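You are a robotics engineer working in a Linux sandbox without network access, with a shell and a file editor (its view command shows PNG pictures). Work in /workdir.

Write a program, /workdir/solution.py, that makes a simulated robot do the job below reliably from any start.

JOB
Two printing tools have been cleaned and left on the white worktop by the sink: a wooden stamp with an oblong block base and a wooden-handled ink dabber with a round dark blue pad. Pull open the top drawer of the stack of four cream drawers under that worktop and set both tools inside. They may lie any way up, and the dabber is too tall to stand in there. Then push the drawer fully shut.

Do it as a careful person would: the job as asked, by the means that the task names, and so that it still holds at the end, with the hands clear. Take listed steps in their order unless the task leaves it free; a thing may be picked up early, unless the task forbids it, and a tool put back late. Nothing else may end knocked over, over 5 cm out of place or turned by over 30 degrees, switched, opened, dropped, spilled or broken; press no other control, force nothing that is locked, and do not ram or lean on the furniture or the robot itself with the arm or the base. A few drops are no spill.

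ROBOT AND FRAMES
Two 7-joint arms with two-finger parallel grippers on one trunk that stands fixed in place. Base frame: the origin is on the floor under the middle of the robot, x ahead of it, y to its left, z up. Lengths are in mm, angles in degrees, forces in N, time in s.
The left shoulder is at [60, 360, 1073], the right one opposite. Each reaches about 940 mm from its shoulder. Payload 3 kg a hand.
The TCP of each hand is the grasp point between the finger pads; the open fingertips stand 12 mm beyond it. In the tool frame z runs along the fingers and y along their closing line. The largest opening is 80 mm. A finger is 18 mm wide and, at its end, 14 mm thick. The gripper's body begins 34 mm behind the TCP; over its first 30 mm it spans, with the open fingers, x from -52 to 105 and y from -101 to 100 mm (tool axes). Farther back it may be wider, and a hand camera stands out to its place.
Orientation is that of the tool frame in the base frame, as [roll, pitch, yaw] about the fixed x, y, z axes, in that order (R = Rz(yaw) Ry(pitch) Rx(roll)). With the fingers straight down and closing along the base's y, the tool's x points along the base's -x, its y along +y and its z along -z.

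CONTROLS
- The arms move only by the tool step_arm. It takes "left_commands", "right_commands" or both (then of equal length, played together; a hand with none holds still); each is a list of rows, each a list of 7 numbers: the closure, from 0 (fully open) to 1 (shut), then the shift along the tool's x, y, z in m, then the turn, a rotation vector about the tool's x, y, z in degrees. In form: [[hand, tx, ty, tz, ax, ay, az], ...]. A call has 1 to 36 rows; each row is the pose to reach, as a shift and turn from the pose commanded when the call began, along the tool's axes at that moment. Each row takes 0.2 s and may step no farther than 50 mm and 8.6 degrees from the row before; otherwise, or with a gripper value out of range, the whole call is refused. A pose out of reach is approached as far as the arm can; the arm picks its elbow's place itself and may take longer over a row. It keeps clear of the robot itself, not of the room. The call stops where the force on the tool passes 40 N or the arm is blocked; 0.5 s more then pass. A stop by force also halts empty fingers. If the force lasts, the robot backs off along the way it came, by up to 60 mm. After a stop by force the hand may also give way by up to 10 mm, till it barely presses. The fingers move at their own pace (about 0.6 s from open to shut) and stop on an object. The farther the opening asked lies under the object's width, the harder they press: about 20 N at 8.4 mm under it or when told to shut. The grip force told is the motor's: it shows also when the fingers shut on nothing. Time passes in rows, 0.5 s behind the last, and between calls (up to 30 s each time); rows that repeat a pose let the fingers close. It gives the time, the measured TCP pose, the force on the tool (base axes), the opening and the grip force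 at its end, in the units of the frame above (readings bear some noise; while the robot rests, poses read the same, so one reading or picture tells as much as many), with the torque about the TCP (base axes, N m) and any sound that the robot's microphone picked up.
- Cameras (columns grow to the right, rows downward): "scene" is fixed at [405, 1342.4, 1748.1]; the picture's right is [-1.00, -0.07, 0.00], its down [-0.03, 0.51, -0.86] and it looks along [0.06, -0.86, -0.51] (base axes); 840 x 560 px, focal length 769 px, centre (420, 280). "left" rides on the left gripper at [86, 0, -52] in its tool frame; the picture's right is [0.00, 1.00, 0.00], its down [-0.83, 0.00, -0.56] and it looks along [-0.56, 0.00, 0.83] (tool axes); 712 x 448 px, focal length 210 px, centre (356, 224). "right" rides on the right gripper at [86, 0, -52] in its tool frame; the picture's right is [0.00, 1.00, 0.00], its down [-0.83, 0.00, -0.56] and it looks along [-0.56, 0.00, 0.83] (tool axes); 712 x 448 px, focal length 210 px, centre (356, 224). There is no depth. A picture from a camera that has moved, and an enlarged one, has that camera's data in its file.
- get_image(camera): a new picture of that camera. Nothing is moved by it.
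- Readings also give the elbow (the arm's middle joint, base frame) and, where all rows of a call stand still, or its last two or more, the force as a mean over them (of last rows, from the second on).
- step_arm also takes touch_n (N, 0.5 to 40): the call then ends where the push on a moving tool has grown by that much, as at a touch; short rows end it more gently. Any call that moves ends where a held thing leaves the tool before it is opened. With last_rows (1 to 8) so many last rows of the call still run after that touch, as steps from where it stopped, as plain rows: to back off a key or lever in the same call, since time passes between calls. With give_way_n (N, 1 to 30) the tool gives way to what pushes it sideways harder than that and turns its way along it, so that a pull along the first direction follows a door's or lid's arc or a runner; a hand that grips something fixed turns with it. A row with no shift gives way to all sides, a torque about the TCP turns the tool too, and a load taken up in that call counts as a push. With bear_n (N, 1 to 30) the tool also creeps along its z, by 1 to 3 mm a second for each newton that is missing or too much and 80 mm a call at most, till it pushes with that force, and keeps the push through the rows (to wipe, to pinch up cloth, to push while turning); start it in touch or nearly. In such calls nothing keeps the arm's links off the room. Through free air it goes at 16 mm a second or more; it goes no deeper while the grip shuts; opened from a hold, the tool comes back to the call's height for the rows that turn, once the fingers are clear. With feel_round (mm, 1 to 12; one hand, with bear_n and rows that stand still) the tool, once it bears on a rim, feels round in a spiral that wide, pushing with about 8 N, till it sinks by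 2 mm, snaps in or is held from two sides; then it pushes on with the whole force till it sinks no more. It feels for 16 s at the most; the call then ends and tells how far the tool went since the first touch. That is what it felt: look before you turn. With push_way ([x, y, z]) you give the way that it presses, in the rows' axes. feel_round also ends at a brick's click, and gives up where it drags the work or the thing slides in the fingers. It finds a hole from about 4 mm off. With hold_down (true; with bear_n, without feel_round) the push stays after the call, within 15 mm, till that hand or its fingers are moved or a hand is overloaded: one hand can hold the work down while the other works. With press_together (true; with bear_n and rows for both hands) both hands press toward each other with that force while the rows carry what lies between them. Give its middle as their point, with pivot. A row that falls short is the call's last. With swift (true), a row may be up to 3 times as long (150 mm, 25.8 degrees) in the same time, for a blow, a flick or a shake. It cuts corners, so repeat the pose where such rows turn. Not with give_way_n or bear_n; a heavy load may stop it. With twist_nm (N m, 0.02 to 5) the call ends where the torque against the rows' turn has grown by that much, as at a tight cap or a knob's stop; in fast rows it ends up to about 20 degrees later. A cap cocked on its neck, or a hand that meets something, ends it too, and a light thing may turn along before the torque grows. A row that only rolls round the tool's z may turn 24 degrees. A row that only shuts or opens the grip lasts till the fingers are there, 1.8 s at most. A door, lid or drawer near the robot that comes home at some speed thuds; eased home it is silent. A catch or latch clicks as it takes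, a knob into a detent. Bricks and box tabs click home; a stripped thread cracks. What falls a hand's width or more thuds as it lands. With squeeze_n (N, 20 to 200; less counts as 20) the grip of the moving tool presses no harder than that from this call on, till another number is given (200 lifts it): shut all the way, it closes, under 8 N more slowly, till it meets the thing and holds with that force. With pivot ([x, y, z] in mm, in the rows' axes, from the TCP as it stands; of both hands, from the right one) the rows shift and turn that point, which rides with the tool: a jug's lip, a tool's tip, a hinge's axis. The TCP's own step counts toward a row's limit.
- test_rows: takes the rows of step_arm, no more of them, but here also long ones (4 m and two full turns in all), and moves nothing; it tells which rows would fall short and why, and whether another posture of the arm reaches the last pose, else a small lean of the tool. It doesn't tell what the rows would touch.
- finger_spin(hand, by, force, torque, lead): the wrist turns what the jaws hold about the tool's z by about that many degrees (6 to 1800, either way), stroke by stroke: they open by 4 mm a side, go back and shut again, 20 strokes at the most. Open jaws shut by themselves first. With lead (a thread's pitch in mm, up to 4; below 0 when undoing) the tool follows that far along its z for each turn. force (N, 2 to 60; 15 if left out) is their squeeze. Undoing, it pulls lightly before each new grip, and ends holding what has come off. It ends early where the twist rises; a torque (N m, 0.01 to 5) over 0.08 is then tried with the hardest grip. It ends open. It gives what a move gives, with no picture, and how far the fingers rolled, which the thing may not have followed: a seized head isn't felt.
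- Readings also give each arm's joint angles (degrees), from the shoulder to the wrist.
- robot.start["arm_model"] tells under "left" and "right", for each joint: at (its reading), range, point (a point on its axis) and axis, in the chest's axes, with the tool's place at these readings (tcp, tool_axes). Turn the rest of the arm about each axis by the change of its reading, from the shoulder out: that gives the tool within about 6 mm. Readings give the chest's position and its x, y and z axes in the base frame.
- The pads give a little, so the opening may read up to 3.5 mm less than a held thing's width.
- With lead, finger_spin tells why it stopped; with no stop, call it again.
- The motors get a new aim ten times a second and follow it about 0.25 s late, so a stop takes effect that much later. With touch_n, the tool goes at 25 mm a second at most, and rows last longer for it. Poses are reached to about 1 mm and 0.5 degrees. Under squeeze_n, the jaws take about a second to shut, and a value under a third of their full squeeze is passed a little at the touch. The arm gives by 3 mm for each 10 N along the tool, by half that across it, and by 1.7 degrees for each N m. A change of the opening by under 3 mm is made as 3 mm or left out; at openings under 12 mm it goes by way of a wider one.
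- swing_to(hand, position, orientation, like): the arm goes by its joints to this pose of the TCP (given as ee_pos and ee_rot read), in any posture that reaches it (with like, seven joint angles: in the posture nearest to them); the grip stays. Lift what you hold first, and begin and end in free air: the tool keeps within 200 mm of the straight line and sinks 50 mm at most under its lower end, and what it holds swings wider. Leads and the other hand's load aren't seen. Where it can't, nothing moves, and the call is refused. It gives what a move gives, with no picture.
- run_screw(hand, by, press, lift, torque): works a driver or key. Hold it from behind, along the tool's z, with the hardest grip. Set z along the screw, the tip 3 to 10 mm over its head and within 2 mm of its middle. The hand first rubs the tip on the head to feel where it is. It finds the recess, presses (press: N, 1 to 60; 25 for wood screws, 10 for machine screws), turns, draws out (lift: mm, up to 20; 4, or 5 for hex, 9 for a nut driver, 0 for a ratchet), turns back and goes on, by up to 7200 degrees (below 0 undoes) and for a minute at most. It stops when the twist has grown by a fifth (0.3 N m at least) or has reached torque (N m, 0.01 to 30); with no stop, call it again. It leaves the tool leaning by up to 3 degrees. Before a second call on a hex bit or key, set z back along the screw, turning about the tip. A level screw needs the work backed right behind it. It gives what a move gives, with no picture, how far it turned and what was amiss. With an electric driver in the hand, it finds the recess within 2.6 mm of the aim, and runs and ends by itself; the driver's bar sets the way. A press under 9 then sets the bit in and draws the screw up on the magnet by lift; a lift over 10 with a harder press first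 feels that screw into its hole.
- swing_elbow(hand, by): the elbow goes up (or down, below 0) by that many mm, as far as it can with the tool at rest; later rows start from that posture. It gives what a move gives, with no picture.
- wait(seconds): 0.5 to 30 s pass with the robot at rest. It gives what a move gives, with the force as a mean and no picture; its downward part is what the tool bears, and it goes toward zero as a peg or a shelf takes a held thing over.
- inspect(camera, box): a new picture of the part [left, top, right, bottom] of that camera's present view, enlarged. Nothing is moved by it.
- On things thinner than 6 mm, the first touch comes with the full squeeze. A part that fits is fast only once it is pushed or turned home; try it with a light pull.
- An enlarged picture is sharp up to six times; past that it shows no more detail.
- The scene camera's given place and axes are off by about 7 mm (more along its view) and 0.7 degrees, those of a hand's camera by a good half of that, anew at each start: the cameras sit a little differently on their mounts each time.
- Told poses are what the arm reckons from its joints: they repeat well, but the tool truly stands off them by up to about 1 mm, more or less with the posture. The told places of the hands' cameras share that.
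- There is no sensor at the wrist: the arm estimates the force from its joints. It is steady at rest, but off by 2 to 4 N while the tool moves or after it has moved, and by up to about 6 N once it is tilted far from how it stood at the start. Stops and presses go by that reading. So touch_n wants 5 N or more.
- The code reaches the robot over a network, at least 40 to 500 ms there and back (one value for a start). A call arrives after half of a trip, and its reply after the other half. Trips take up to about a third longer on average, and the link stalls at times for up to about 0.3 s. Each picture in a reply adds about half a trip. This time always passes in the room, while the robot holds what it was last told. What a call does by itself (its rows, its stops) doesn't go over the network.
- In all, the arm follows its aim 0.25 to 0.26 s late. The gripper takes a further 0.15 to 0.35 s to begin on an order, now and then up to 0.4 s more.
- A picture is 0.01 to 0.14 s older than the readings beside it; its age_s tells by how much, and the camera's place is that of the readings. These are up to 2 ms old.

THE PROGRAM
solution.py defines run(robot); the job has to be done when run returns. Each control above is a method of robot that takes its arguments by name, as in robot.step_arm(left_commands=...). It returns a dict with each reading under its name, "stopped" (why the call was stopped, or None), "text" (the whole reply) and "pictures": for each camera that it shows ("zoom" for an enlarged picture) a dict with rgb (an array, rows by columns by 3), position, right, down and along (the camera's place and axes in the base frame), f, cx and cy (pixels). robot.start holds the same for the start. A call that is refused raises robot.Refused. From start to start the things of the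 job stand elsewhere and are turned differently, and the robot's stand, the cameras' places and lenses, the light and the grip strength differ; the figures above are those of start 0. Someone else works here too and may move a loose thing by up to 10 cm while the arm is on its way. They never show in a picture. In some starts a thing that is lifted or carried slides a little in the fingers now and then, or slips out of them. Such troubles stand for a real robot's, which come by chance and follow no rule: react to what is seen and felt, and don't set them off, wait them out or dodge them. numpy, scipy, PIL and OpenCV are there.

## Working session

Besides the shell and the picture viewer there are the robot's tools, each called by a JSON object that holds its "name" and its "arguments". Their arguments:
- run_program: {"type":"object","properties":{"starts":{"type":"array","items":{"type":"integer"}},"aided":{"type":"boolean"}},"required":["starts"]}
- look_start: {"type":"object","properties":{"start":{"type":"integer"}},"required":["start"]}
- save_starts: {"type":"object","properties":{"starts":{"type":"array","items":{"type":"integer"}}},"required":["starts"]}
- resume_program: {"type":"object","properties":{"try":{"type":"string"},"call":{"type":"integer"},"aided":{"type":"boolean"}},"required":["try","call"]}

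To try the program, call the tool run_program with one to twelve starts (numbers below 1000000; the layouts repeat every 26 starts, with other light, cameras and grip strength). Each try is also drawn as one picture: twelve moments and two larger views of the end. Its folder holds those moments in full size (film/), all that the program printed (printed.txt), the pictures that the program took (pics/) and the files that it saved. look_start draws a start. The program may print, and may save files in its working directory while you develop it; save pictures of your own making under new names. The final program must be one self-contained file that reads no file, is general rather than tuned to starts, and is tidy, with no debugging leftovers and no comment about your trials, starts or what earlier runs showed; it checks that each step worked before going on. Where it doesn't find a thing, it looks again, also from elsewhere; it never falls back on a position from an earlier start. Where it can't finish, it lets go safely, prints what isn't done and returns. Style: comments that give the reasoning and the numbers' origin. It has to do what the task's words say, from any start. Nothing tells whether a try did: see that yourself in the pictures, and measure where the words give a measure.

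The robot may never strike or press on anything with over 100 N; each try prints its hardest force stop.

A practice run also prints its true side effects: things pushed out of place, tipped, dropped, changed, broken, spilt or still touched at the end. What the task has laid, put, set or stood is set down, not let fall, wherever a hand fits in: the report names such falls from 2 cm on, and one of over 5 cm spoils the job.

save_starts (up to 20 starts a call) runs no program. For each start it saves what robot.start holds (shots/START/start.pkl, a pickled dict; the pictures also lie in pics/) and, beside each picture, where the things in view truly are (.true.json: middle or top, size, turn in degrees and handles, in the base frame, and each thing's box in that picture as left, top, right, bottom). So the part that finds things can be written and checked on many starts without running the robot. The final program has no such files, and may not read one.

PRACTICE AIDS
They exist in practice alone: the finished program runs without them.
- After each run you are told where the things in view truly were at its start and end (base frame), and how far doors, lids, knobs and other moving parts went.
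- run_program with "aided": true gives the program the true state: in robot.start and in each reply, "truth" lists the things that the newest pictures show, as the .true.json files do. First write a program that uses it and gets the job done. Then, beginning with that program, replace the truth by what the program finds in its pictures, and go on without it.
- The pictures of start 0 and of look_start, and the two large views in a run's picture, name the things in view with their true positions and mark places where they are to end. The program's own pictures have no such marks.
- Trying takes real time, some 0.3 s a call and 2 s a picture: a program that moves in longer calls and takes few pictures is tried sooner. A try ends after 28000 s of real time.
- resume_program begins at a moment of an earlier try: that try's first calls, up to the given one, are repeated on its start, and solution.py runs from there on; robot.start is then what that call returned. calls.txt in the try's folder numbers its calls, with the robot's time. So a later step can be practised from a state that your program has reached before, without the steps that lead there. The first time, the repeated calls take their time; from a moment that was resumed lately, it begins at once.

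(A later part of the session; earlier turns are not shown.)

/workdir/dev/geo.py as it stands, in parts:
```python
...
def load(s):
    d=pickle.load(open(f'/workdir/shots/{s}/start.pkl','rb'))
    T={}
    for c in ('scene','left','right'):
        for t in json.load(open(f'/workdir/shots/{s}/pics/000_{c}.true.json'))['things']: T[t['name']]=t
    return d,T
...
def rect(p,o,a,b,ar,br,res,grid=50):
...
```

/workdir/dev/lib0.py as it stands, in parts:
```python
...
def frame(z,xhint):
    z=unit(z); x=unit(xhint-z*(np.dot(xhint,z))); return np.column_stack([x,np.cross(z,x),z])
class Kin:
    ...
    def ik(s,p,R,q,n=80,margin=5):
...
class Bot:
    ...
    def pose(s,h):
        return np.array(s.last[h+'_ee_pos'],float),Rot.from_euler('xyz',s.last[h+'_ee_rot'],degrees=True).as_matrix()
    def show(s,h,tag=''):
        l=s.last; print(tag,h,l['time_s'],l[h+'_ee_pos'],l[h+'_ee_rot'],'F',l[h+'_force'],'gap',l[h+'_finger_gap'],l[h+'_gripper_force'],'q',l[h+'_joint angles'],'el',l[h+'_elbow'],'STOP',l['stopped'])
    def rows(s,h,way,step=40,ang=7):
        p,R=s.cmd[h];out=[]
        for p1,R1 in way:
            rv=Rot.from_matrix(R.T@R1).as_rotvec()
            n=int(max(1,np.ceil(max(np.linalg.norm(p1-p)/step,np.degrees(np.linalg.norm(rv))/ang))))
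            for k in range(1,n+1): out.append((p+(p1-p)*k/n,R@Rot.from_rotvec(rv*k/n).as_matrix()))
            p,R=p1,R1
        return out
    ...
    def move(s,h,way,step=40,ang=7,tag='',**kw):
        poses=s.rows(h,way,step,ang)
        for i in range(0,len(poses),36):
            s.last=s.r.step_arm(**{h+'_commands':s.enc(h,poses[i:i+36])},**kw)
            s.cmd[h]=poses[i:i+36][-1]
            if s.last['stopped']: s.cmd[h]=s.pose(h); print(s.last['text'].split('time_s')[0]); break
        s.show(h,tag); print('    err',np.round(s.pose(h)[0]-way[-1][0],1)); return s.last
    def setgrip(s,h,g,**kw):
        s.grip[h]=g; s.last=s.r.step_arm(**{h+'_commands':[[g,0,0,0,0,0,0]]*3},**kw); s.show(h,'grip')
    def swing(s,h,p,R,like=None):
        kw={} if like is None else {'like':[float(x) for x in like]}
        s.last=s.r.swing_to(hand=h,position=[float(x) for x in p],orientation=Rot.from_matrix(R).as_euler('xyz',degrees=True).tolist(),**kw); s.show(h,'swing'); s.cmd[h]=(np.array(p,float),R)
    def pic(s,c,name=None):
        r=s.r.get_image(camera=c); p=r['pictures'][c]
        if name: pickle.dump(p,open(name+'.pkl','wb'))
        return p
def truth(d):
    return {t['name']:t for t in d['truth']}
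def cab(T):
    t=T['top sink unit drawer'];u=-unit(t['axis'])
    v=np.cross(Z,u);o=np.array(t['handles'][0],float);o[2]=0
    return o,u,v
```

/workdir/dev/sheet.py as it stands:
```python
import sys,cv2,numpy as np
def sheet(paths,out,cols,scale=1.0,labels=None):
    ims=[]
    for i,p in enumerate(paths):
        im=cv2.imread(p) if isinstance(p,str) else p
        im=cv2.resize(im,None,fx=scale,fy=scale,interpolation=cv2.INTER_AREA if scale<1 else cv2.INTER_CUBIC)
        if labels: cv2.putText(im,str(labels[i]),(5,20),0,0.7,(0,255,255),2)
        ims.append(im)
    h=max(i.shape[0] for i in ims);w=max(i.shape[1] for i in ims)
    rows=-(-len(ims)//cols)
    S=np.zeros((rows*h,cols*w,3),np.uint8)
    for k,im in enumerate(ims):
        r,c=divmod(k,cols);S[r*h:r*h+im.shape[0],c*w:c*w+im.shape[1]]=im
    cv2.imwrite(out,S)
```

{"name": "run_program", "arguments": {"starts": [15,18], "aided": true}}

```text
start 15: the program ran to its end; ended at 32 s after 17 calls; force stops 0; side effects: none; picture: runs/005_start15/film.png
truly, at the start (base frame, mm): top sink unit drawer middle [503.0, -541.0, 788.0], slid to 0.0 (shut 0.0, open 455.0); thank you stamp middle [578.0, -437.0, 945.0], turned -77.0 degrees; ink dabber middle [596.0, -605.0, 957.0], turned -48.0 degrees; washing-up liquid middle [580.0, -835.0, 1022.0], turned -135.0 degrees
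truly, at the end (base frame, mm): top sink unit drawer middle [503.0, -541.0, 788.0], slid to 0.0 (shut 0.0, open 455.0); thank you stamp middle [578.0, -437.0, 945.0], turned -77.0 degrees; ink dabber middle [596.0, -605.0, 957.0], turned -48.0 degrees; washing-up liquid middle [580.0, -835.0, 1022.0], turned -135.0 degrees
truly, parts that move: top sink unit drawer slides from 0 (shut) to 455 (open) mm: 0 at the start, 0 to 0 on the way, 0 at the end
0 q [60.5, 29.4, 17.8, 75.6, -13.5, 76.9, 67.8] el [148.1, 152.9, 1310.0] STOP None
    err [-63.7  63.9 285.9]
grip left 11.7 [272.3, -310.1, 1090.9] [177.8, 3.9, 168.4] F [0.5, 0.8, 1.0] gap 0.0 16.4 q [60.5, 29.4, 17.8, 75.6, -13.5, 76.9, 67.8] el [148.1, 152.9, 1310.0] STOP None
grip left 13.2 [272.3, -310.1, 1090.9] [177.8, 3.9, 168.4] F [0.5, 0.8, 1.0] gap 0.0 16.2 q [60.5, 29.4, 17.8, 75.6, -13.5, 76.9, 67.8] el [148.1, 152.9, 1310.0] STOP None
pull25 left 15.1 [269.4, -316.9, 1115.3] [-177.2, 3.9, 168.3] F [0.4, 0.5, -0.8] gap 0.0 16.4 q [59.2, 27.1, 18.8, 76.8, -11.2, 73.4, 66.8] el [146.1, 162.9, 1319.1] STOP None
    err [-48.9  39.4 310.3]
pull50 left 17.0 [266.3, -323.5, 1139.2] [-172.3, 4.1, 168.2] F [0.1, 0.9, -0.9] gap 0.0 16.8 q [58.0, 24.9, 19.7, 78.0, -9.0, 69.8, 65.8] el [144.0, 172.9, 1327.1] STOP None
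    err [-34.3  15.1 334.2]
pull75 left 18.9 [263.4, -331.5, 1162.6] [-167.5, 3.9, 168.1] F [0.1, 0.0, 0.0] gap 0.0 16.2 q [56.9, 23.5, 20.7, 78.2, -6.4, 66.9, 64.6] el [142.9, 179.0, 1332.1] STOP None
    err [-19.6 -10.5 357.6]
pull100 left 20.8 [259.9, -337.6, 1186.0] [-162.4, 3.9, 168.5] F [0.4, 0.1, -0.1] gap 0.0 16.1 q [55.7, 21.7, 21.6, 79.2, -3.8, 63.1, 63.8] el [140.8, 188.0, 1338.0] STOP None
    err [ -5.4 -34.3 381. ]
pull125 left 22.7 [256.8, -344.3, 1209.5] [-162.5, 3.9, 168.4] F [0.8, 1.1, 0.1] gap 0.0 16.7 q [57.0, 23.4, 21.7, 73.1, -4.6, 67.4, 64.6] el [141.0, 179.1, 1331.9] STOP None
    err [  9.2 -58.7 404.5]
pull150 left 24.5 [253.3, -351.6, 1234.4] [-162.4, 3.9, 168.5] F [0.4, 0.3, 1.0] gap 0.0 16.6 q [58.6, 26.0, 21.6, 65.7, -5.7, 72.3, 65.5] el [142.1, 167.0, 1324.0] STOP None
    err [ 23.4 -83.7 429.4]
pull175 left 26.4 [250.8, -358.4, 1257.4] [-162.5, 3.9, 168.4] F [1.3, 0.8, -0.1] gap 0.0 16.7 q [60.7, 29.5, 21.4, 56.7, -7.0, 77.8, 66.1] el [143.1, 150.8, 1309.8] STOP None
    err [  38.5 -108.1  452.4]
pull200 left 28.3 [247.0, -364.9, 1281.5] [-162.4, 3.9, 168.5] F [0.5, 0.8, 0.4] gap 0.0 16.4 q [64.1, 35.3, 20.8, 43.2, -8.8, 85.3, 66.6] el [141.0, 127.0, 1287.0] STOP None
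    err [  52.4 -132.3  476.5]
pull225 left 29.7 [245.9, -367.7, 1292.8] [-162.2, 3.9, 168.4] F [0.3, 0.7, 0.5] gap 0.0 16.4 q [67.9, 42.8, 19.6, 27.6, -10.3, 92.8, 66.1] el [136.1, 98.1, 1252.0] STOP None
    err [  69.  -152.8  487.8]
pull250 left 30.8 [244.9, -367.3, 1293.9] [-162.2, 3.9, 168.4] F [0.7, 1.4, 0.3] gap 0.0 16.5 q [67.9, 42.6, 19.7, 28.0, -10.4, 92.7, 66.2] el [136.1, 99.1, 1253.0] STOP None
    err [  85.7 -170.1  488.9]

start 18: the program ran to its end; ended at 31 s after 17 calls; force stops 0; side effects: none; picture: runs/005_start18/film.png
truly, at the start (base frame, mm): top sink unit drawer middle [538.0, -506.0, 788.0], slid to 0.0 (shut 0.0, open 455.0); thank you stamp middle [599.0, -391.0, 945.0], turned -55.0 degrees; ink dabber middle [445.0, -610.0, 957.0], turned -104.0 degrees
truly, at the end (base frame, mm): top sink unit drawer middle [538.0, -506.0, 788.0], slid to 0.0 (shut 0.0, open 455.0); thank you stamp middle [599.0, -391.0, 945.0], turned -55.0 degrees; ink dabber middle [445.0, -610.0, 957.0], turned -104.0 degrees; washing-up liquid middle [615.0, -799.0, 1022.0], turned -135.0 degrees
truly, parts that move: top sink unit drawer slides from 0 (shut) to 455 (open) mm: 0 at the start, 0 to 0 on the way, 0 at the end; second sink unit drawer slides from 0 (shut) to 455 (open) mm: 0 at the start, 0 to 0 on the way, 0 at the end
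8, -41.7, 44.3, 21.6] el [168.8, 171.0, 1315.9] STOP None
    err [ -5.4  61.5 170. ]
grip left 16.0 [365.6, -277.4, 974.9] [156.8, 13.1, 103.8] F [-1.1, 1.0, 0.7] gap 0.0 20.3 q [54.5, 27.6, 15.0, 99.8, -41.7, 44.3, 21.6] el [168.8, 171.0, 1315.9] STOP None
grip left 17.2 [365.6, -277.4, 974.9] [156.8, 13.1, 103.8] F [-1.2, 1.1, 0.7] gap 0.0 20.8 q [54.5, 27.6, 15.0, 99.8, -41.7, 44.2, 21.6] el [168.8, 171.0, 1315.9] STOP None
pull25 left 19.0 [349.4, -276.7, 994.4] [161.8, 13.4, 103.5] F [-1.1, 0.4, -1.0] gap 0.0 20.6 q [51.8, 25.0, 18.3, 101.3, -35.1, 43.9, 16.5] el [166.1, 183.2, 1325.8] STOP None
    err [ -3.9  44.6 189.4]
pull50 left 20.7 [332.9, -277.0, 1013.2] [166.6, 13.0, 103.5] F [0.4, -0.5, 0.4] gap 0.0 20.3 q [49.5, 23.0, 21.6, 101.7, -28.4, 45.4, 11.6] el [163.1, 193.0, 1334.1] STOP None
    err [ -2.7  26.6 208.2]
pull75 left 22.4 [316.5, -276.2, 1032.1] [171.5, 13.3, 103.8] F [-0.8, -1.0, 0.3] gap 0.0 20.0 q [47.1, 20.8, 24.6, 102.5, -21.6, 46.1, 7.4] el [158.9, 203.1, 1342.0] STOP None
    err [ -1.5   9.8 227.1]
pull100 left 24.1 [300.5, -274.8, 1051.0] [176.6, 13.3, 103.6] F [0.2, -0.7, -0.6] gap 0.0 20.7 q [44.5, 18.9, 27.7, 102.7, -14.4, 47.6, 2.5] el [155.0, 212.1, 1348.0] STOP None
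    err [ 2.00e-01 -6.50e+00  2.46e+02]
pull125 left 25.8 [284.9, -274.3, 1070.6] [176.6, 13.3, 103.6] F [1.0, -1.8, -0.7] gap 0.0 20.3 q [45.0, 16.7, 28.6, 102.7, -13.4, 49.6, 3.1] el [146.0, 219.1, 1355.0] STOP None
    err [  2.3 -23.7 265.6]
pull150 left 27.5 [268.1, -273.6, 1089.2] [176.6, 13.3, 103.6] F [0.7, 0.0, -0.2] gap 0.0 20.3 q [45.5, 14.7, 29.4, 102.6, -12.6, 51.6, 3.9] el [136.0, 225.1, 1360.0] STOP None
    err [  3.2 -40.7 284.2]
pull175 left 28.4 [264.5, -274.1, 1094.6] [176.6, 13.3, 103.6] F [1.7, 0.0, -0.9] gap 0.0 20.5 q [45.6, 14.4, 29.5, 102.3, -12.4, 52.2, 4.1] el [133.9, 225.8, 1361.0] STOP None
    err [ 17.2 -58.8 289.6]
pull200 left 29.3 [264.5, -274.2, 1094.7] [176.6, 13.3, 103.6] F [1.8, 0.0, -0.9] gap 0.0 21.2 q [45.6, 14.4, 29.6, 102.2, -12.4, 52.2, 4.0] el [133.9, 225.8, 1361.0] STOP None
    err [ 34.9 -76.6 289.7]
pull225 left 30.2 [264.5, -274.2, 1094.6] [176.6, 13.3, 103.6] F [1.8, -0.1, -0.9] gap 0.0 20.2 q [45.6, 14.4, 29.6, 102.2, -12.4, 52.2, 4.0] el [133.9, 225.8, 1361.0] STOP None
    err [ 52.6 -94.3 289.6]
pull250 left 31.1 [264.5, -274.2, 1094.7] [176.6, 13.3, 103.6] F [1.7, 0.0, -0.9] gap 0.0 20.4 q [45.6, 14.4, 29.6, 102.2, -12.4, 52.2, 4.0] el [133.9, 225.8, 1361.0] STOP None
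    err [  70.3 -112.   289.7]
```

```bash
cd /workdir; head -8 runs/005_start15/printed.txt; head -8 runs/005_start18/printed.txt
```

```text
park right 3.4 [335.8, -728.0, 1280.2] [179.9, -0.2, 89.7] F [0.9, 1.5, -0.2] gap 79.9 0.0 q [-41.0, -16.8, -10.0, 105.7, -2.7, 91.0, 39.6] el [39.8, -362.0, 1398.9] STOP None
    err [-0.2 -0.4  0.2]
pre left 6.5 [272.2, -310.2, 1090.8] [177.8, 3.9, 168.4] F [0.6, 0.7, 1.0] gap 79.9 0.1 q [60.5, 29.4, 17.8, 75.6, -13.5, 76.9, 67.8] el [148.1, 152.9, 1310.0] STOP None
    err [-2.000e-01  2.000e-01  2.858e+02]
grip left 8.5 [272.3, -310.1, 1090.9] [177.8, 3.9, 168.4] F [0.6, 0.7, 1.0] gap 40.0 0.2 q [60.5, 29.4, 17.8, 75.6, -13.5, 76.9, 67.8] el [148.1, 152.9, 1310.0] STOP None
in left 9.6 [272.3, -310.1, 1090.9] [177.8, 3.9, 168.4] F [0.5, 0.8, 1.0] gap 40.0 0.0 q [60.5, 29.4, 17.8, 75.6, -13.5, 76.9, 67.8] el [148.1, 152.9, 1310.0] STOP None
    err [-63.7  63.9 285.9]
grip left 11.7 [272.3, -310.1, 1090.9] [177.8, 3.9, 168.4] F [0.5, 0.8, 1.0] gap 0.0 16.4 q [60.5, 29.4, 17.8, 75.6, -13.5, 76.9, 67.8] el [148.1, 152.9, 1310.0] STOP None
park right 3.2 [370.2, -692.9, 1280.3] [179.8, 0.1, 89.9] F [0.4, 1.3, -0.9] gap 80.1 0.0 q [-30.7, -18.1, -13.2, 106.7, -4.0, 90.7, 46.8] el [32.1, -365.0, 1397.9] STOP None
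    err [-0.8 -0.3  0.3]
pre left 8.1 [307.8, -275.5, 1043.8] [156.8, 13.1, 103.7] F [-1.6, 0.0, 1.6] gap 80.1 0.0 q [56.7, 19.4, 18.2, 101.9, -37.6, 51.4, 21.5] el [137.0, 196.0, 1344.9] STOP None
    err [ 4.000e-01 -1.000e-01  2.388e+02]
grip left 9.8 [307.7, -275.6, 1043.9] [156.8, 13.1, 103.8] F [-1.6, 0.1, 1.6] gap 40.0 0.1 q [56.7, 19.4, 18.2, 101.9, -37.5, 51.4, 21.5] el [137.0, 196.0, 1344.9] STOP None
in left 14.1 [365.6, -277.5, 975.0] [156.8, 13.1, 103.8] F [-1.2, 1.0, 0.7] gap 40.0 0.1 q [54.5, 27.6, 15.0, 99.8, -41.7, 44.3, 21.6] el [168.8, 171.0, 1315.9] STOP None
    err [ -5.4  61.5 170. ]
grip left 16.0 [365.6, -277.4, 974.9] [156.8, 13.1, 103.8] F [-1.1, 1.0, 0.7] gap 0.0 20.3 q [54.5, 27.6, 15.0, 99.8, -41.7, 44.3, 21.6] el [168.8, 171.0, 1315.9] STOP None
```

View /workdir/runs/005_start15/film.png

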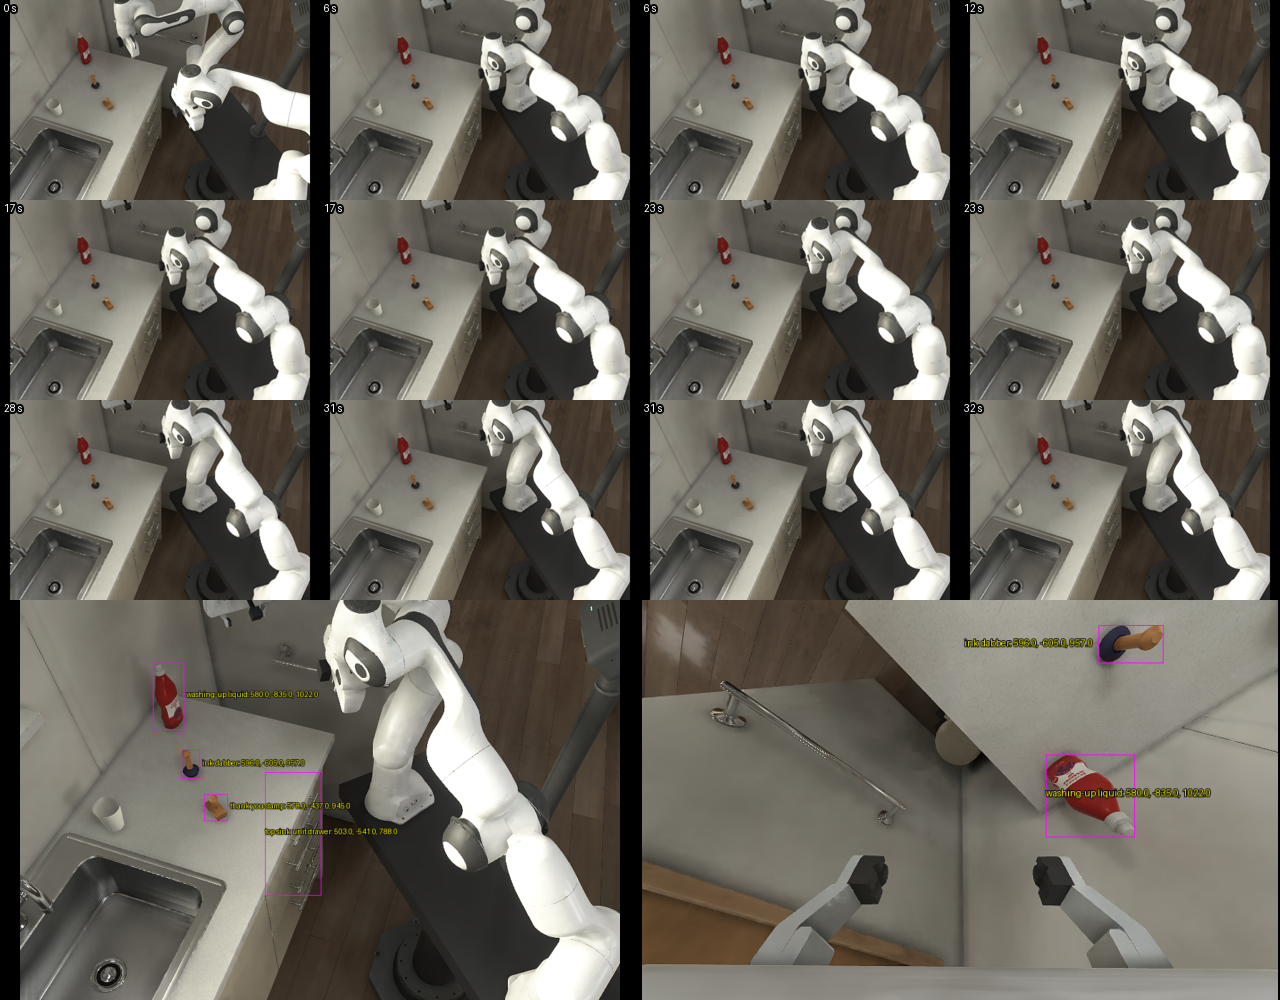

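```bash
cd /workdir; python3 - <<'E'
s=open('dev/lib0.py').read()
s=s.replace("""            if s.last['stopped']: s.cmd[h]=s.pose(h); print(s.last['text'].split('time_s')[0]); break""","""            s.notes()
            if s.last['stopped'] or np.linalg.norm(s.pose(h)[0]-s.cmd[h][0])>15: s.cmd[h]=s.pose(h); s.fail=True; break""")
s=s.replace("        poses=s.rows(h,way,step,ang)\n","        poses=s.rows(h,way,step,ang); s.fail=False\n")
s=s.replace("    def rows(s","""    def notes(s):
        for l in s.last['text'].split('\\n'):
            if not l.startswith(('left_','right_','time_s','chest','stops so far')) and l.strip(): print('    NOTE',l)
    def rows(s""")
s=s.replace("print(tag,h,l['time_s'],l[h+'_ee_pos'],l[h+'_ee_rot'],'F',l[h+'_force'],'gap',l[h+'_finger_gap'],l[h+'_gripper_force'],'q',l[h+'_joint angles'],'el',l[h+'_elbow'],'STOP',l['stopped'])","print(tag,h,l['time_s'],l[h+'_ee_pos'],'F',l[h+'_force'],'gap',l[h+'_finger_gap'],'q',[int(x) for x in l[h+'_joint angles']])")
s=s.replace("print('    err',np.round(s.pose(h)[0]-way[-1][0],1)); ","")
open('dev/lib0.py','w').write(s)
E
cat > dev/e1.py <<'E'
def run(robot):
    b=Bot(robot);T=truth(robot.start);o,u,v=cab(T);h='left'
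    H=o+805*Z+45*v
    def Rh(th,psi=-20):
        dz=np.cos(np.radians(th))*u-np.sin(np.radians(th))*Z
        return frame(np.cos(np.radians(psi))*dz+np.sin(np.radians(psi))*v,v)
    b.move('right',[(o+250*u-250*v+1280*Z,frame(-Z,-u+v))],tag='park')
    pre=H-60*u+30*v
    q=Kin(robot.start,h).ik(pre+200*Z+80*v,Rh(15),[60,50,8,88,-150,46,60]);print(q)
    b.swing(h,pre+200*Z+80*v,Rh(15),q)
    b.move(h,[(pre+80*v,Rh(15)),(pre,Rh(15))],tag='pre')
    if b.fail: return
    b.setgrip(h,0.5)
    b.move(h,[(H,Rh(15))],tag='in',touch_n=10)
    if b.fail: return
    b.setgrip(h,1,squeeze_n=40)
    for d in range(25,260,25):
        r=b.move(h,[(H-d*u,Rh(min(15+d*0.5,40)))],tag=f'pull{d}',touch_n=15)
        if b.fail: break
    b.pic('scene','open_s')
E
cat dev/lib0.py dev/e1.py > solution.py
```

```text
(no output)
```

{"name": "run_program", "arguments": {"starts": [15,18], "aided": true}}

```text
start 15: the program ran to its end; ended at 10 s after 3 calls; force stops 0; side effects: none; picture: runs/006_start15/film.png
truly, at the start (base frame, mm): top sink unit drawer middle [503.0, -541.0, 788.0], slid to 0.0 (shut 0.0, open 455.0); thank you stamp middle [578.0, -437.0, 945.0], turned -77.0 degrees; ink dabber middle [596.0, -605.0, 957.0], turned -48.0 degrees; washing-up liquid middle [580.0, -835.0, 1022.0], turned -135.0 degrees
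truly, at the end (base frame, mm): top sink unit drawer middle [503.0, -541.0, 788.0], slid to 0.0 (shut 0.0, open 455.0); thank you stamp middle [578.0, -437.0, 945.0], turned -77.0 degrees; ink dabber middle [596.0, -605.0, 957.0], turned -48.0 degrees; washing-up liquid middle [580.0, -835.0, 1022.0], turned -135.0 degrees
truly, parts that move: top sink unit drawer slides from 0 (shut) to 455 (open) mm: 0 at the start, 0 to 0 on the way, 0 at the end
    NOTE right joints allow a turn about the tool's z of: [80.0, -300.0]
park right 3.4 [335.8, -728.0, 1280.2] F [0.9, 1.5, -0.2] gap 79.9 q [-41, -16, -10, 105, -2, 91, 39]
None
swing left 8.5 [403.6, -221.7, 1005.4] F [-0.9, 0.3, 0.8] gap 79.9 q [-20, 89, 85, 120, -163, 35, -7]
    NOTE left hand out of reach, approached as far as the arm can: row 1 (row 1: joint 2, 5 at its end (1 is at the shoulder); short by 22.0 mm and 1.0 degrees)
    NOTE left joints allow a turn about the tool's z of: [190.0, -130.0]
pre left 9.8 [403.8, -221.8, 986.9] F [-0.4, 1.2, 3.3] gap 79.9 q [-20, 98, 85, 120, -163, 36, -16]

start 18: the program ran to its end; ended at 10 s after 3 calls; force stops 0; side effects: none; picture: runs/006_start18/film.png
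truly, at the start (base frame, mm): top sink unit drawer middle [538.0, -506.0, 788.0], slid to 0.0 (shut 0.0, open 455.0); thank you stamp middle [599.0, -391.0, 945.0], turned -55.0 degrees; ink dabber middle [445.0, -610.0, 957.0], turned -104.0 degrees
truly, at the end (base frame, mm): top sink unit drawer middle [538.0, -506.0, 788.0], slid to 0.0 (shut 0.0, open 455.0); thank you stamp middle [599.0, -391.0, 945.0], turned -55.0 degrees; ink dabber middle [445.0, -610.0, 957.0], turned -104.0 degrees; second sink unit drawer middle [538.0, -506.0, 642.0], slid to 0.0 (shut 0.0, open 455.0); washing-up liquid middle [615.0, -799.0, 1022.0], turned -135.0 degrees; third sink unit drawer middle [538.0, -506.0, 497.0], slid to 0.0 (shut 0.0, open 455.0)
truly, parts that move: top sink unit drawer slides from 0 (shut) to 455 (open) mm: 0 at the start, 0 to 0 on the way, 0 at the end; second sink unit drawer slides from 0 (shut) to 455 (open) mm: 0 at the start, 0 to 0 on the way, 0 at the end; third sink unit drawer slides from 0 (shut) to 455 (open) mm: 0 at the start, 0 to 0 on the way, 0 at the end
    NOTE right joints allow a turn about the tool's z of: [70.0, -310.0]
park right 3.2 [370.2, -692.9, 1280.3] F [0.4, 1.3, -0.9] gap 80.1 q [-30, -18, -13, 106, -4, 90, 46]
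None
swing left 7.9 [438.1, -186.9, 1004.6] F [-0.5, -0.4, 2.5] gap 80.1 q [8, 21, 46, 120, 163, 29, 92]
    NOTE left hand out of reach, approached as far as the arm can: row 7 (row 7: joint 5 at its end (1 is at the shoulder); short by 15.0 mm and 0.0 degrees)
    NOTE left joints allow a turn about the tool's z of: [270.0, -90.0]
pre left 10.4 [392.5, -233.0, 804.9] F [1.8, -0.7, 2.8] gap 80.1 q [-3, 78, 61, 111, 164, 38, 37]
```

```bash
cd /workdir; sed -i 's/psi=-20/psi=5/; s/\[60,50,8,88,-150,46,60\]/[66,55,8,88,-130,46,60]/; s/pre+200\*Z/pre+100*Z/g; s/;print(q)/;print(q); assert q is not None/' dev/e1.py; cat dev/lib0.py dev/e1.py > solution.py; python3 - <<'E'
import sys; sys.path.insert(0,'/workdir/dev')
from geo import load
from lib0 import *
for s in (15,18):
    d,T=load(s);o,u,v=cab(T)
    H=o+805*Z+45*v
    def Rh(th,psi=5):
        dz=np.cos(np.radians(th))*u-np.sin(np.radians(th))*Z
        return frame(np.cos(np.radians(psi))*dz+np.sin(np.radians(psi))*v,v)
    pre=H-60*u+30*v
    print(Kin(d,'left').ik(pre+100*Z+80*v,Rh(15),[66,55,8,88,-130,46,60]))
E
```

```text
[  61.64603199   27.63209497    1.83191889  119.13710656 -147.22868972
   45.84469281   69.98563902]
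[ 5.86441839e+01  2.60239885e+01 -1.32183075e-01  1.21552584e+02
 -1.53950858e+02  4.48955274e+01  7.45785147e+01]
```

{"name": "run_program", "arguments": {"starts": [15,18], "aided": true}}

```text
start 15: the program ran to its end; ended at 26 s after 11 calls; force stops 0; side effects: sink unit u3 drawer4 is still touched; picture: runs/007_start15/film.png
truly, at the start (base frame, mm): top sink unit drawer middle [503.0, -541.0, 788.0], slid to 0.0 (shut 0.0, open 455.0); thank you stamp middle [578.0, -437.0, 945.0], turned -77.0 degrees; ink dabber middle [596.0, -605.0, 957.0], turned -48.0 degrees; washing-up liquid middle [580.0, -835.0, 1022.0], turned -135.0 degrees
truly, at the end (base frame, mm): top sink unit drawer middle [446.0, -485.0, 788.0], slid to 80.3 (shut 0.0, open 455.0); thank you stamp middle [578.0, -437.0, 945.0], turned -77.0 degrees; ink dabber middle [596.0, -605.0, 957.0], turned -48.0 degrees; second sink unit drawer middle [503.0, -541.0, 642.0], slid to 0.0 (shut 0.0, open 455.0); washing-up liquid middle [580.0, -835.0, 1022.0], turned -135.0 degrees; third sink unit drawer middle [503.0, -541.0, 497.0], slid to 0.0 (shut 0.0, open 455.0)
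truly, parts that move: top sink unit drawer slides from 0 (shut) to 455 (open) mm: 0 at the start, 0 to 80.3 on the way, 80.3 at the end; second sink unit drawer slides from 0 (shut) to 455 (open) mm: 0 at the start, 0 to 0 on the way, 0 at the end; third sink unit drawer slides from 0 (shut) to 455 (open) mm: 0 at the start, 0 to 0 on the way, 0 at the end
    NOTE right joints allow a turn about the tool's z of: [80.0, -300.0]
park right 3.4 [336.2, -727.5, 1279.6] F [0.8, 1.5, 0.0] gap 79.9 q [-41, -16, -10, 105, -2, 91, 39]
[  61.64603199   27.63209497    1.83191889  119.13710656 -147.22868972
   45.84469281   69.98563902]
swing left 8.0 [403.1, -222.3, 904.9] F [-0.4, 1.2, 1.8] gap 79.9 q [59, 27, 3, 119, -147, 46, 69]
    NOTE left joints allow a turn about the tool's z of: [340.0, -80.0]
pre left 9.8 [346.7, -278.7, 804.4] F [1.4, 1.1, 1.1] gap 79.9 q [63, 44, 8, 108, -142, 55, 66]
grip left 11.9 [346.6, -278.7, 804.6] F [1.2, 0.6, 1.2] gap 40.0 q [63, 44, 8, 108, -142, 55, 67]
    NOTE left joints allow a turn about the tool's z of: [330.0, -80.0]
in left 15.5 [367.8, -341.8, 805.1] F [-0.6, 1.8, 1.7] gap 40.0 q [64, 52, 7, 92, -139, 49, 60]
grip left 17.6 [367.5, -341.9, 805.1] F [-0.5, 2.3, 2.2] gap 11.9 q [64, 52, 7, 92, -139, 49, 60]
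    NOTE left joints allow a turn about the tool's z of: [360.0, -110.0]
pull25 left 19.6 [351.1, -325.5, 806.0] F [3.3, 1.1, 2.8] gap 11.9 q [61, 48, 9, 95, -129, 38, 50]
    NOTE left joints allow a turn about the tool's z of: [250.0, -90.0]
pull50 left 21.5 [333.6, -307.8, 807.0] F [4.0, -3.3, 3.1] gap 11.9 q [59, 45, 10, 97, -112, 29, 34]
    NOTE left joints allow a turn about the tool's z of: [340.0, -120.0]
pull75 left 23.4 [316.2, -290.6, 806.9] F [4.5, -1.9, 5.4] gap 11.6 q [59, 42, 10, 102, -115, 30, 38]
    NOTE left joints allow a turn about the tool's z of: [340.0, -120.0]
    NOTE stopped in row 1 (left hand): the force on the tool changed by as much as was asked; the commanded pose now lies on the row's line, as far along as the tool got
pull100 left 25.0 [309.4, -283.7, 807.2] F [1.7, 0.0, 5.8] gap 11.6 q [60, 41, 11, 104, -115, 31, 39]

start 18: the program ran to its end; ended at 25 s after 12 calls; force stops 0; side effects: sink unit u3 drawer4 is still touched; picture: runs/007_start18/film.png
truly, at the start (base frame, mm): top sink unit drawer middle [538.0, -506.0, 788.0], slid to 0.0 (shut 0.0, open 455.0); thank you stamp middle [599.0, -391.0, 945.0], turned -55.0 degrees; ink dabber middle [445.0, -610.0, 957.0], turned -104.0 degrees
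truly, at the end (base frame, mm): top sink unit drawer middle [471.0, -439.0, 788.0], slid to 95.3 (shut 0.0, open 455.0); thank you stamp middle [599.0, -391.0, 945.0], turned -55.0 degrees; ink dabber middle [445.0, -610.0, 957.0], turned -104.0 degrees; second sink unit drawer middle [538.0, -506.0, 642.0], slid to 0.0 (shut 0.0, open 455.0); washing-up liquid middle [615.0, -799.0, 1022.0], turned -135.0 degrees
truly, parts that move: top sink unit drawer slides from 0 (shut) to 455 (open) mm: 0 at the start, 0 to 95.8 on the way, 95.3 at the end; second sink unit drawer slides from 0 (shut) to 455 (open) mm: 0 at the start, 0 to 0 on the way, 0 at the end; third sink unit drawer slides from 0 (shut) to 455 (open) mm: 0 at the start, 0 to 0 on the way, 0 at the end
    NOTE right joints allow a turn about the tool's z of: [70.0, -310.0]
park right 3.2 [370.2, -692.9, 1280.3] F [0.4, 1.3, -0.9] gap 80.1 q [-30, -18, -13, 106, -4, 90, 46]
[ 5.86441839e+01  2.60239885e+01 -1.32183075e-01  1.21552584e+02
 -1.53950858e+02  4.48955274e+01  7.45785147e+01]
swing left 7.7 [438.0, -187.7, 905.0] F [-1.4, 1.2, 1.1] gap 80.1 q [57, 26, 1, 121, -153, 45, 73]
    NOTE left joints allow a turn about the tool's z of: [350.0, -70.0]
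pre left 9.4 [381.0, -243.2, 805.2] F [-1.3, 2.1, 1.5] gap 80.1 q [62, 42, 5, 112, -147, 55, 71]
grip left 11.1 [380.9, -243.3, 805.3] F [-1.2, 1.7, 1.4] gap 40.0 q [62, 42, 5, 112, -147, 55, 71]
    NOTE left joints allow a turn about the tool's z of: [360.0, -80.0]
in left 14.5 [402.4, -306.5, 804.4] F [-1.1, 2.6, 0.6] gap 40.0 q [61, 50, 6, 97, -144, 49, 65]
grip left 16.4 [402.4, -306.5, 804.4] F [-0.9, 2.0, 0.4] gap 11.8 q [61, 50, 6, 97, -144, 49, 65]
    NOTE left joints allow a turn about the tool's z of: [350.0, -110.0]
pull25 left 18.1 [386.7, -291.0, 805.4] F [1.1, -1.4, 0.0] gap 11.8 q [59, 46, 7, 98, -134, 36, 55]
    NOTE left joints allow a turn about the tool's z of: [330.0, -120.0]
pull50 left 19.8 [368.9, -273.2, 806.3] F [1.2, -3.2, 1.4] gap 11.8 q [58, 43, 6, 100, -120, 25, 41]
    NOTE left joints allow a turn about the tool's z of: [330.0, -120.0]
pull75 left 21.5 [351.0, -255.1, 806.5] F [0.3, -1.6, 0.4] gap 11.8 q [58, 40, 7, 106, -122, 27, 44]
    NOTE left joints allow a turn about the tool's z of: [330.0, -120.0]
pull100 left 23.2 [333.7, -237.6, 806.3] F [1.7, -2.9, 2.4] gap 11.8 q [60, 37, 6, 110, -124, 28, 47]
    NOTE left joints allow a turn about the tool's z of: [330.0, -120.0]
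    NOTE stopped in row 1 (left hand): the force on the tool changed by as much as was asked; the commanded pose now lies on the row's line, as far along as the tool got
pull125 left 24.5 [333.9, -237.8, 806.4] F [-0.5, 0.3, 4.5] gap 11.8 q [60, 37, 6, 110, -123, 28, 47]
```

```bash
cd /workdir; ls runs/007_start15/pics runs/007_start18/pics; python3 -c "
import sys,glob,cv2; sys.path.insert(0,'dev')
from sheet import sheet
a=[cv2.imread(sorted(glob.glob(f'runs/007_start{s}/pics/*scene.png'))[-1]) for s in (15,18)]
sheet([a[0][100:500,250:700],a[1][150:550,200:650]],'dev/a.png',2,2.0)
"
```

```text
runs/007_start15/pics:
000_left.json
000_left.png
000_right.json
000_right.png
000_scene.json
000_scene.png
014_scene.json
014_scene.png

runs/007_start18/pics:
000_left.json
000_left.png
000_right.json
000_right.png
000_scene.json
000_scene.png
015_scene.json
015_scene.png
```

View /workdir/dev/a.png

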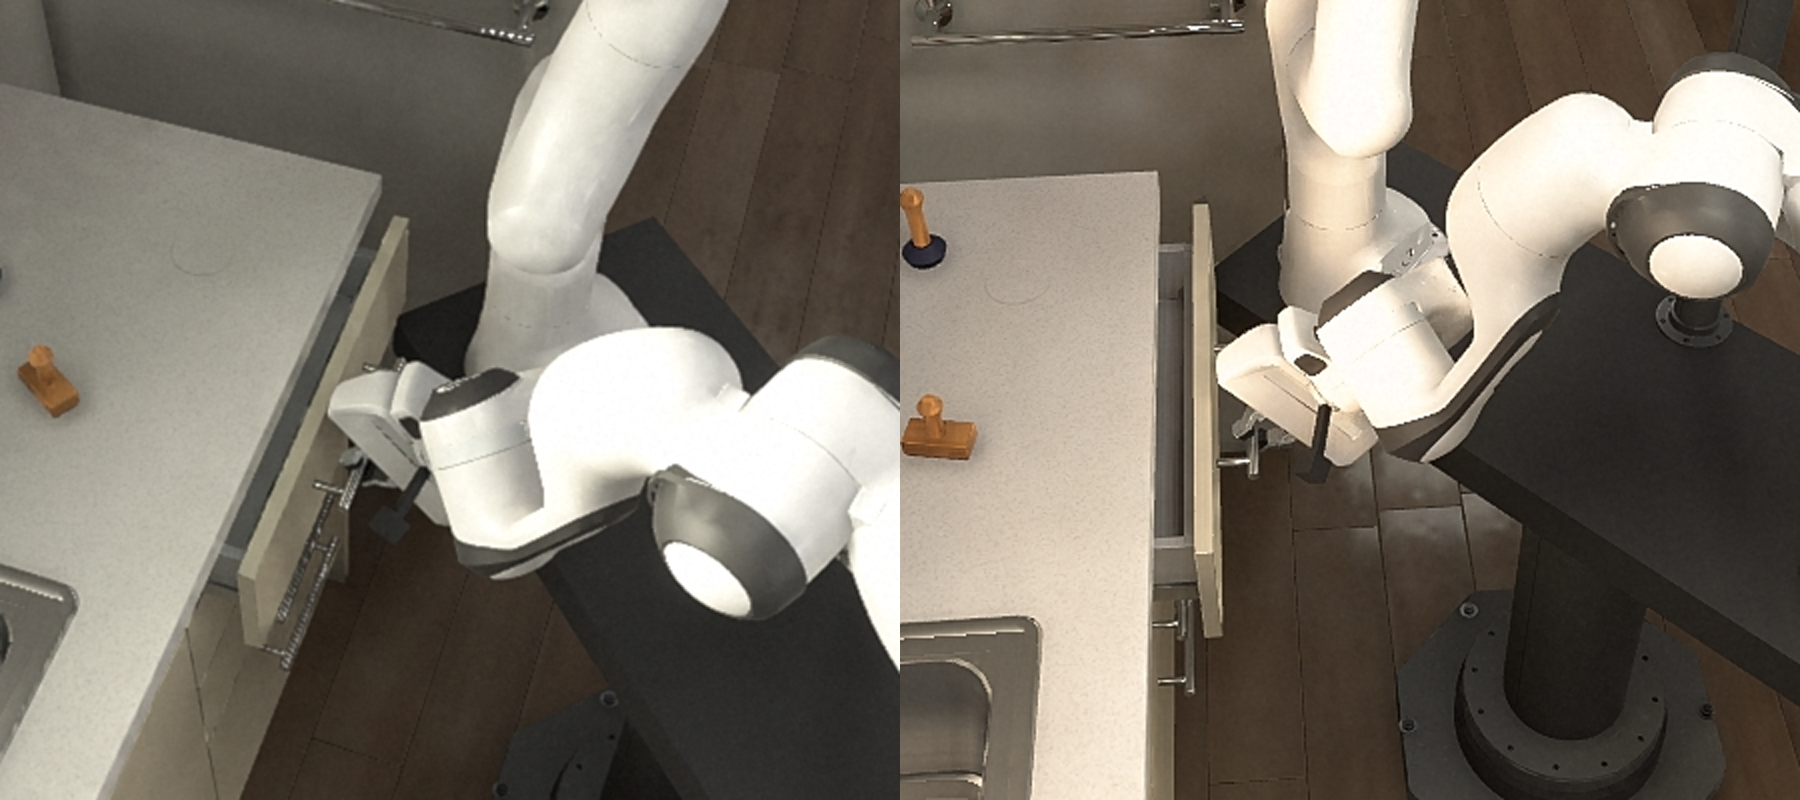

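```bash
cd /workdir; cat > dev/e2.py <<'E'
def zoom(b,h,P,half,name):
    p=b.pic(h)
    d=P-p['position'];x=p['cx']+p['f']*(d@p['right'])/(d@p['along']);y=p['cy']+p['f']*(d@p['down'])/(d@p['along'])
    r=b.r.inspect(camera=h,box=[int(x-half),int(y-half),int(x+half),int(y+half)])
    z=r['pictures']['zoom'];print({k:(v if k!='rgb' else v.shape) for k,v in z.items()}, r['text'][:300])
    pickle.dump(z,open(name+'.pkl','wb'));pickle.dump(p,open(name+'_full.pkl','wb'))
def run(robot):
    b=Bot(robot);T=truth(robot.start);o,u,v=cab(T);h='right'
    D=np.array(T['ink dabber']['centre']);S=np.array(T['thank you stamp']['centre'])
    X=np.array([1.,0,0]);Y=np.array([0,1.,0])
    def tilt(t,head=X): return frame(np.sin(np.radians(t))*head-np.cos(np.radians(t))*Z,-head)
    R=tilt(50)
    for nm,P in (('dab',D),('st',S)):
        cam=P-190*X; 
        b.move(h,[(cam-R@[86,0,-52]+30*Z-20*X,R)],tag=nm);b.move(h,[(cam-R@[86,0,-52],R)],tag=nm)
        zoom(b,h,P,62,nm)
        b.move(h,[(cam-R@[86,0,-52]+60*Z-20*X,R)],tag=nm)
    R=tilt(0)
    b.move(h,[(np.array([400,-50,1100.]),R)])
    for nm,P in (('dab2',D),('st2',S)):
        b.move(h,[(np.r_[P[:2]+[60,0],1060],R)],tag=nm)
        zoom(b,h,P,50,nm)
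    # the left hand seen by the right camera
    b.move(h,[(np.array([500,-220,1150.]),R)])
    b.move('left',[(np.array([520,230,1130.]),R)])
    R=tilt(50,Y)
    b.move(h,[(np.array([520,-120,1230.]),R)],tag='see')
    pickle.dump(b.last,open('see_state.pkl','wb'))
    zoom(b,h,np.array([500,230,1290.]),120,'hand')
    b.move('left',[(np.array([520,230,1130.]),frame(-Z,-Y))])
    pickle.dump(b.last,open('see_state2.pkl','wb'))
    zoom(b,h,np.array([500,230,1290.]),120,'hand2')
    print(robot.test_rows(left_commands=[[0,0,0,0.1,0,0,0],[0,-0.6,0,0.1,0,0,0],[0,0,0.6,0,0,0,0]]))
E
cat dev/lib0.py dev/e2.py > solution.py
```

```text
(no output)
```

{"name": "run_program", "arguments": {"starts": [10], "aided": true}}

```text
start 10: the program ran to its end; ended at 29 s after 26 calls; force stops 0; side effects: none; picture: runs/008_start10/film.png
truly, at the start (base frame, mm): top sink unit drawer middle [738.0, 73.0, 788.0], slid to 0.0 (shut 0.0, open 455.0); thank you stamp middle [529.0, -7.0, 945.0], turned 57.0 degrees; ink dabber middle [551.0, -93.0, 957.0], turned 71.0 degrees
truly, at the end (base frame, mm): top sink unit drawer middle [738.0, 73.0, 788.0], slid to 0.0 (shut 0.0, open 455.0); thank you stamp middle [529.0, -7.0, 945.0], turned 57.0 degrees; ink dabber middle [551.0, -93.0, 957.0], turned 71.0 degrees
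truly, parts that move: top sink unit drawer slides from 0 (shut) to 455 (open) mm: 0 at the start, 0 to 0 on the way, 0 at the end
.1 q [18, 16, 16, 99, -5, 65, 37]
{'position': array([ 502.3,   -5.1, 1111.8]), 'right': array([0.0018, 1.    , 0.0013]), 'down': array([ 0.8256, -0.0022,  0.5642]), 'along': array([ 5.642e-01,  1.000e-04, -8.256e-01]), 'f': 938.8, 'cx': 369.4, 'cy': 667.5, 'age_s': 0.038, 'rgb': (448, 712, 3)} 4.48 times; it has an f, cx and cy of its own
    NOTE right joints allow a turn about the tool's z of: [110.0, -230.0]
 right 19.0 [499.8, -220.1, 1149.7] F [0.7, 0.0, -0.4] gap 80.1 q [8, -18, 7, 126, 2, 71, 15]
    NOTE left joints allow a turn about the tool's z of: [230.0, -110.0]
 left 20.1 [519.4, 230.8, 1129.9] F [0.5, 0.7, -0.5] gap 80.1 q [5, -14, 9, 125, 2, 68, 13]
    NOTE right joints allow a turn about the tool's z of: [210.0, -120.0]
see right 23.9 [520.2, -120.1, 1230.6] F [-0.7, -0.6, -0.8] gap 80.1 q [35, -17, -19, 123, 47, 64, -91]
{'position': array([ 519.6, -213.7, 1198.1]), 'right': array([-1.0e+00,  3.1e-03, -7.0e-04]), 'down': array([-4.00e-04,  9.91e-02,  9.95e-01]), 'along': array([ 0.0032,  0.995 , -0.0991]), 'f': 391.2, 'cx': 337.3, 'cy': 102.7, 'age_s': 0.049, 'rgb': (448, 712, 3)} 1.87 times; it has an f, cx and cy of its own
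    NOTE left joints allow a turn about the tool's z of: [320.0, -20.0]
 left 28.0 [520.1, 230.0, 1130.3] F [-0.9, 0.7, -0.3] gap 80.1 q [-4, -14, 18, 125, 5, 69, 101]
{'position': array([ 519.6, -213.7, 1198.2]), 'right': array([-1.0e+00,  3.1e-03, -7.0e-04]), 'down': array([-4.00e-04,  9.92e-02,  9.95e-01]), 'along': array([ 0.0032,  0.995 , -0.0992]), 'f': 391.2, 'cx': 337.3, 'cy': 102.7, 'age_s': 0.022, 'rgb': (448, 712, 3)} 1.87 times; it has an f, cx and cy of its own
{'stopped': None, 'text': "left hand would fall short: row 3 (row 3: the arm would meet the robot's body; short by 314.0 mm and 0.0 degrees; another posture of the arm reaches the last pose)", 'left hand would fall short': "row 3 (row 3: the arm would meet the robot's body; short by 314.0 mm and 0.0 degrees; another posture of the arm reaches the last pose)", 'truth': [{'name': 'top sink unit drawer', 'centre': [738.0, 73.0, 788.0], 'handles': [[502.0, 73.0, 805.0]], 'moves': 'slides', 'axis': [-1.0, 0.0, 0.0], 'now': 0.0, 'shut_open': [0.0, 455.0]}, {'name': 'thank you stamp', 'centre': [529.0, -7.0, 945.0], 'size': [64.0, 32.0, 70.0], 'yaw': 57.0, 'tilt': 0, 'foot_top_z': [910.0, 980.0]}, {'name': 'ink dabber', 'centre': [551.0, -93.0, 957.0], 'size': [48.0, 48.0, 95.0], 'yaw': 71.0, 'tilt': 0, 'foot_top_z': [910.0, 1005.0]}], 'pictures': {}}
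```

```bash
cd /workdir; cat > dev/t3.py <<'E'
import sys; sys.path.insert(0,'dev')
from geo import *
from sheet import sheet
Z=np.array([0,0,1.]);X=np.array([1.,0,0]);Y=np.array([0,1.,0])
ld=lambda n:pickle.load(open(f'runs/008_start10/{n}.pkl','rb'))
def g(p,o,a,b,ar,br,res,grid):
    im=rect(p,o,a,b,ar,br,res,0);ov=im.copy()
    for x in range(-1000,1000,grid):
        if min(ar)<=x<=max(ar):
            i=int(abs(x-ar[0])/res);cv2.line(ov,(i,0),(i,9999),(0,255,0),1);cv2.putText(im,str(x),(i+1,12),0,0.4,(255,0,0),1);cv2.putText(ov,str(x),(i+1,12),0,0.4,(255,0,0),1)
        if min(br)<=x<=max(br):
            i=int(abs(x-br[0])/res);cv2.line(ov,(0,i),(9999,i),(0,255,0),1);cv2.putText(im,str(x),(1,i-1),0,0.4,(255,0,0),1);cv2.putText(ov,str(x),(1,i-1),0,0.4,(255,0,0),1)
    return cv2.addWeighted(im,0.75,ov,0.25,0)
ims=[g(ld('dab'),np.array([551,-93,910.]),Y,Z,(50,-50),(105,-15),0.15,10),g(ld('st'),np.array([529,-7,910.]),Y,Z,(50,-50),(105,-15),0.15,10),ld('dab2')['rgb'][...,::-1].copy(),ld('st2')['rgb'][...,::-1].copy()]
sheet(ims,'dev/a.png',2)
ims=[g(ld('hand'),np.array([520,230,1130.]),X,Z,(-250,200),(400,-50),0.5,25),g(ld('hand2'),np.array([520,230,1130.]),X,Z,(-250,200),(400,-50),0.5,25)]
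sheet(ims,'dev/b.png',2)
E
python3 dev/t3.py
```

```text
(no output)
```

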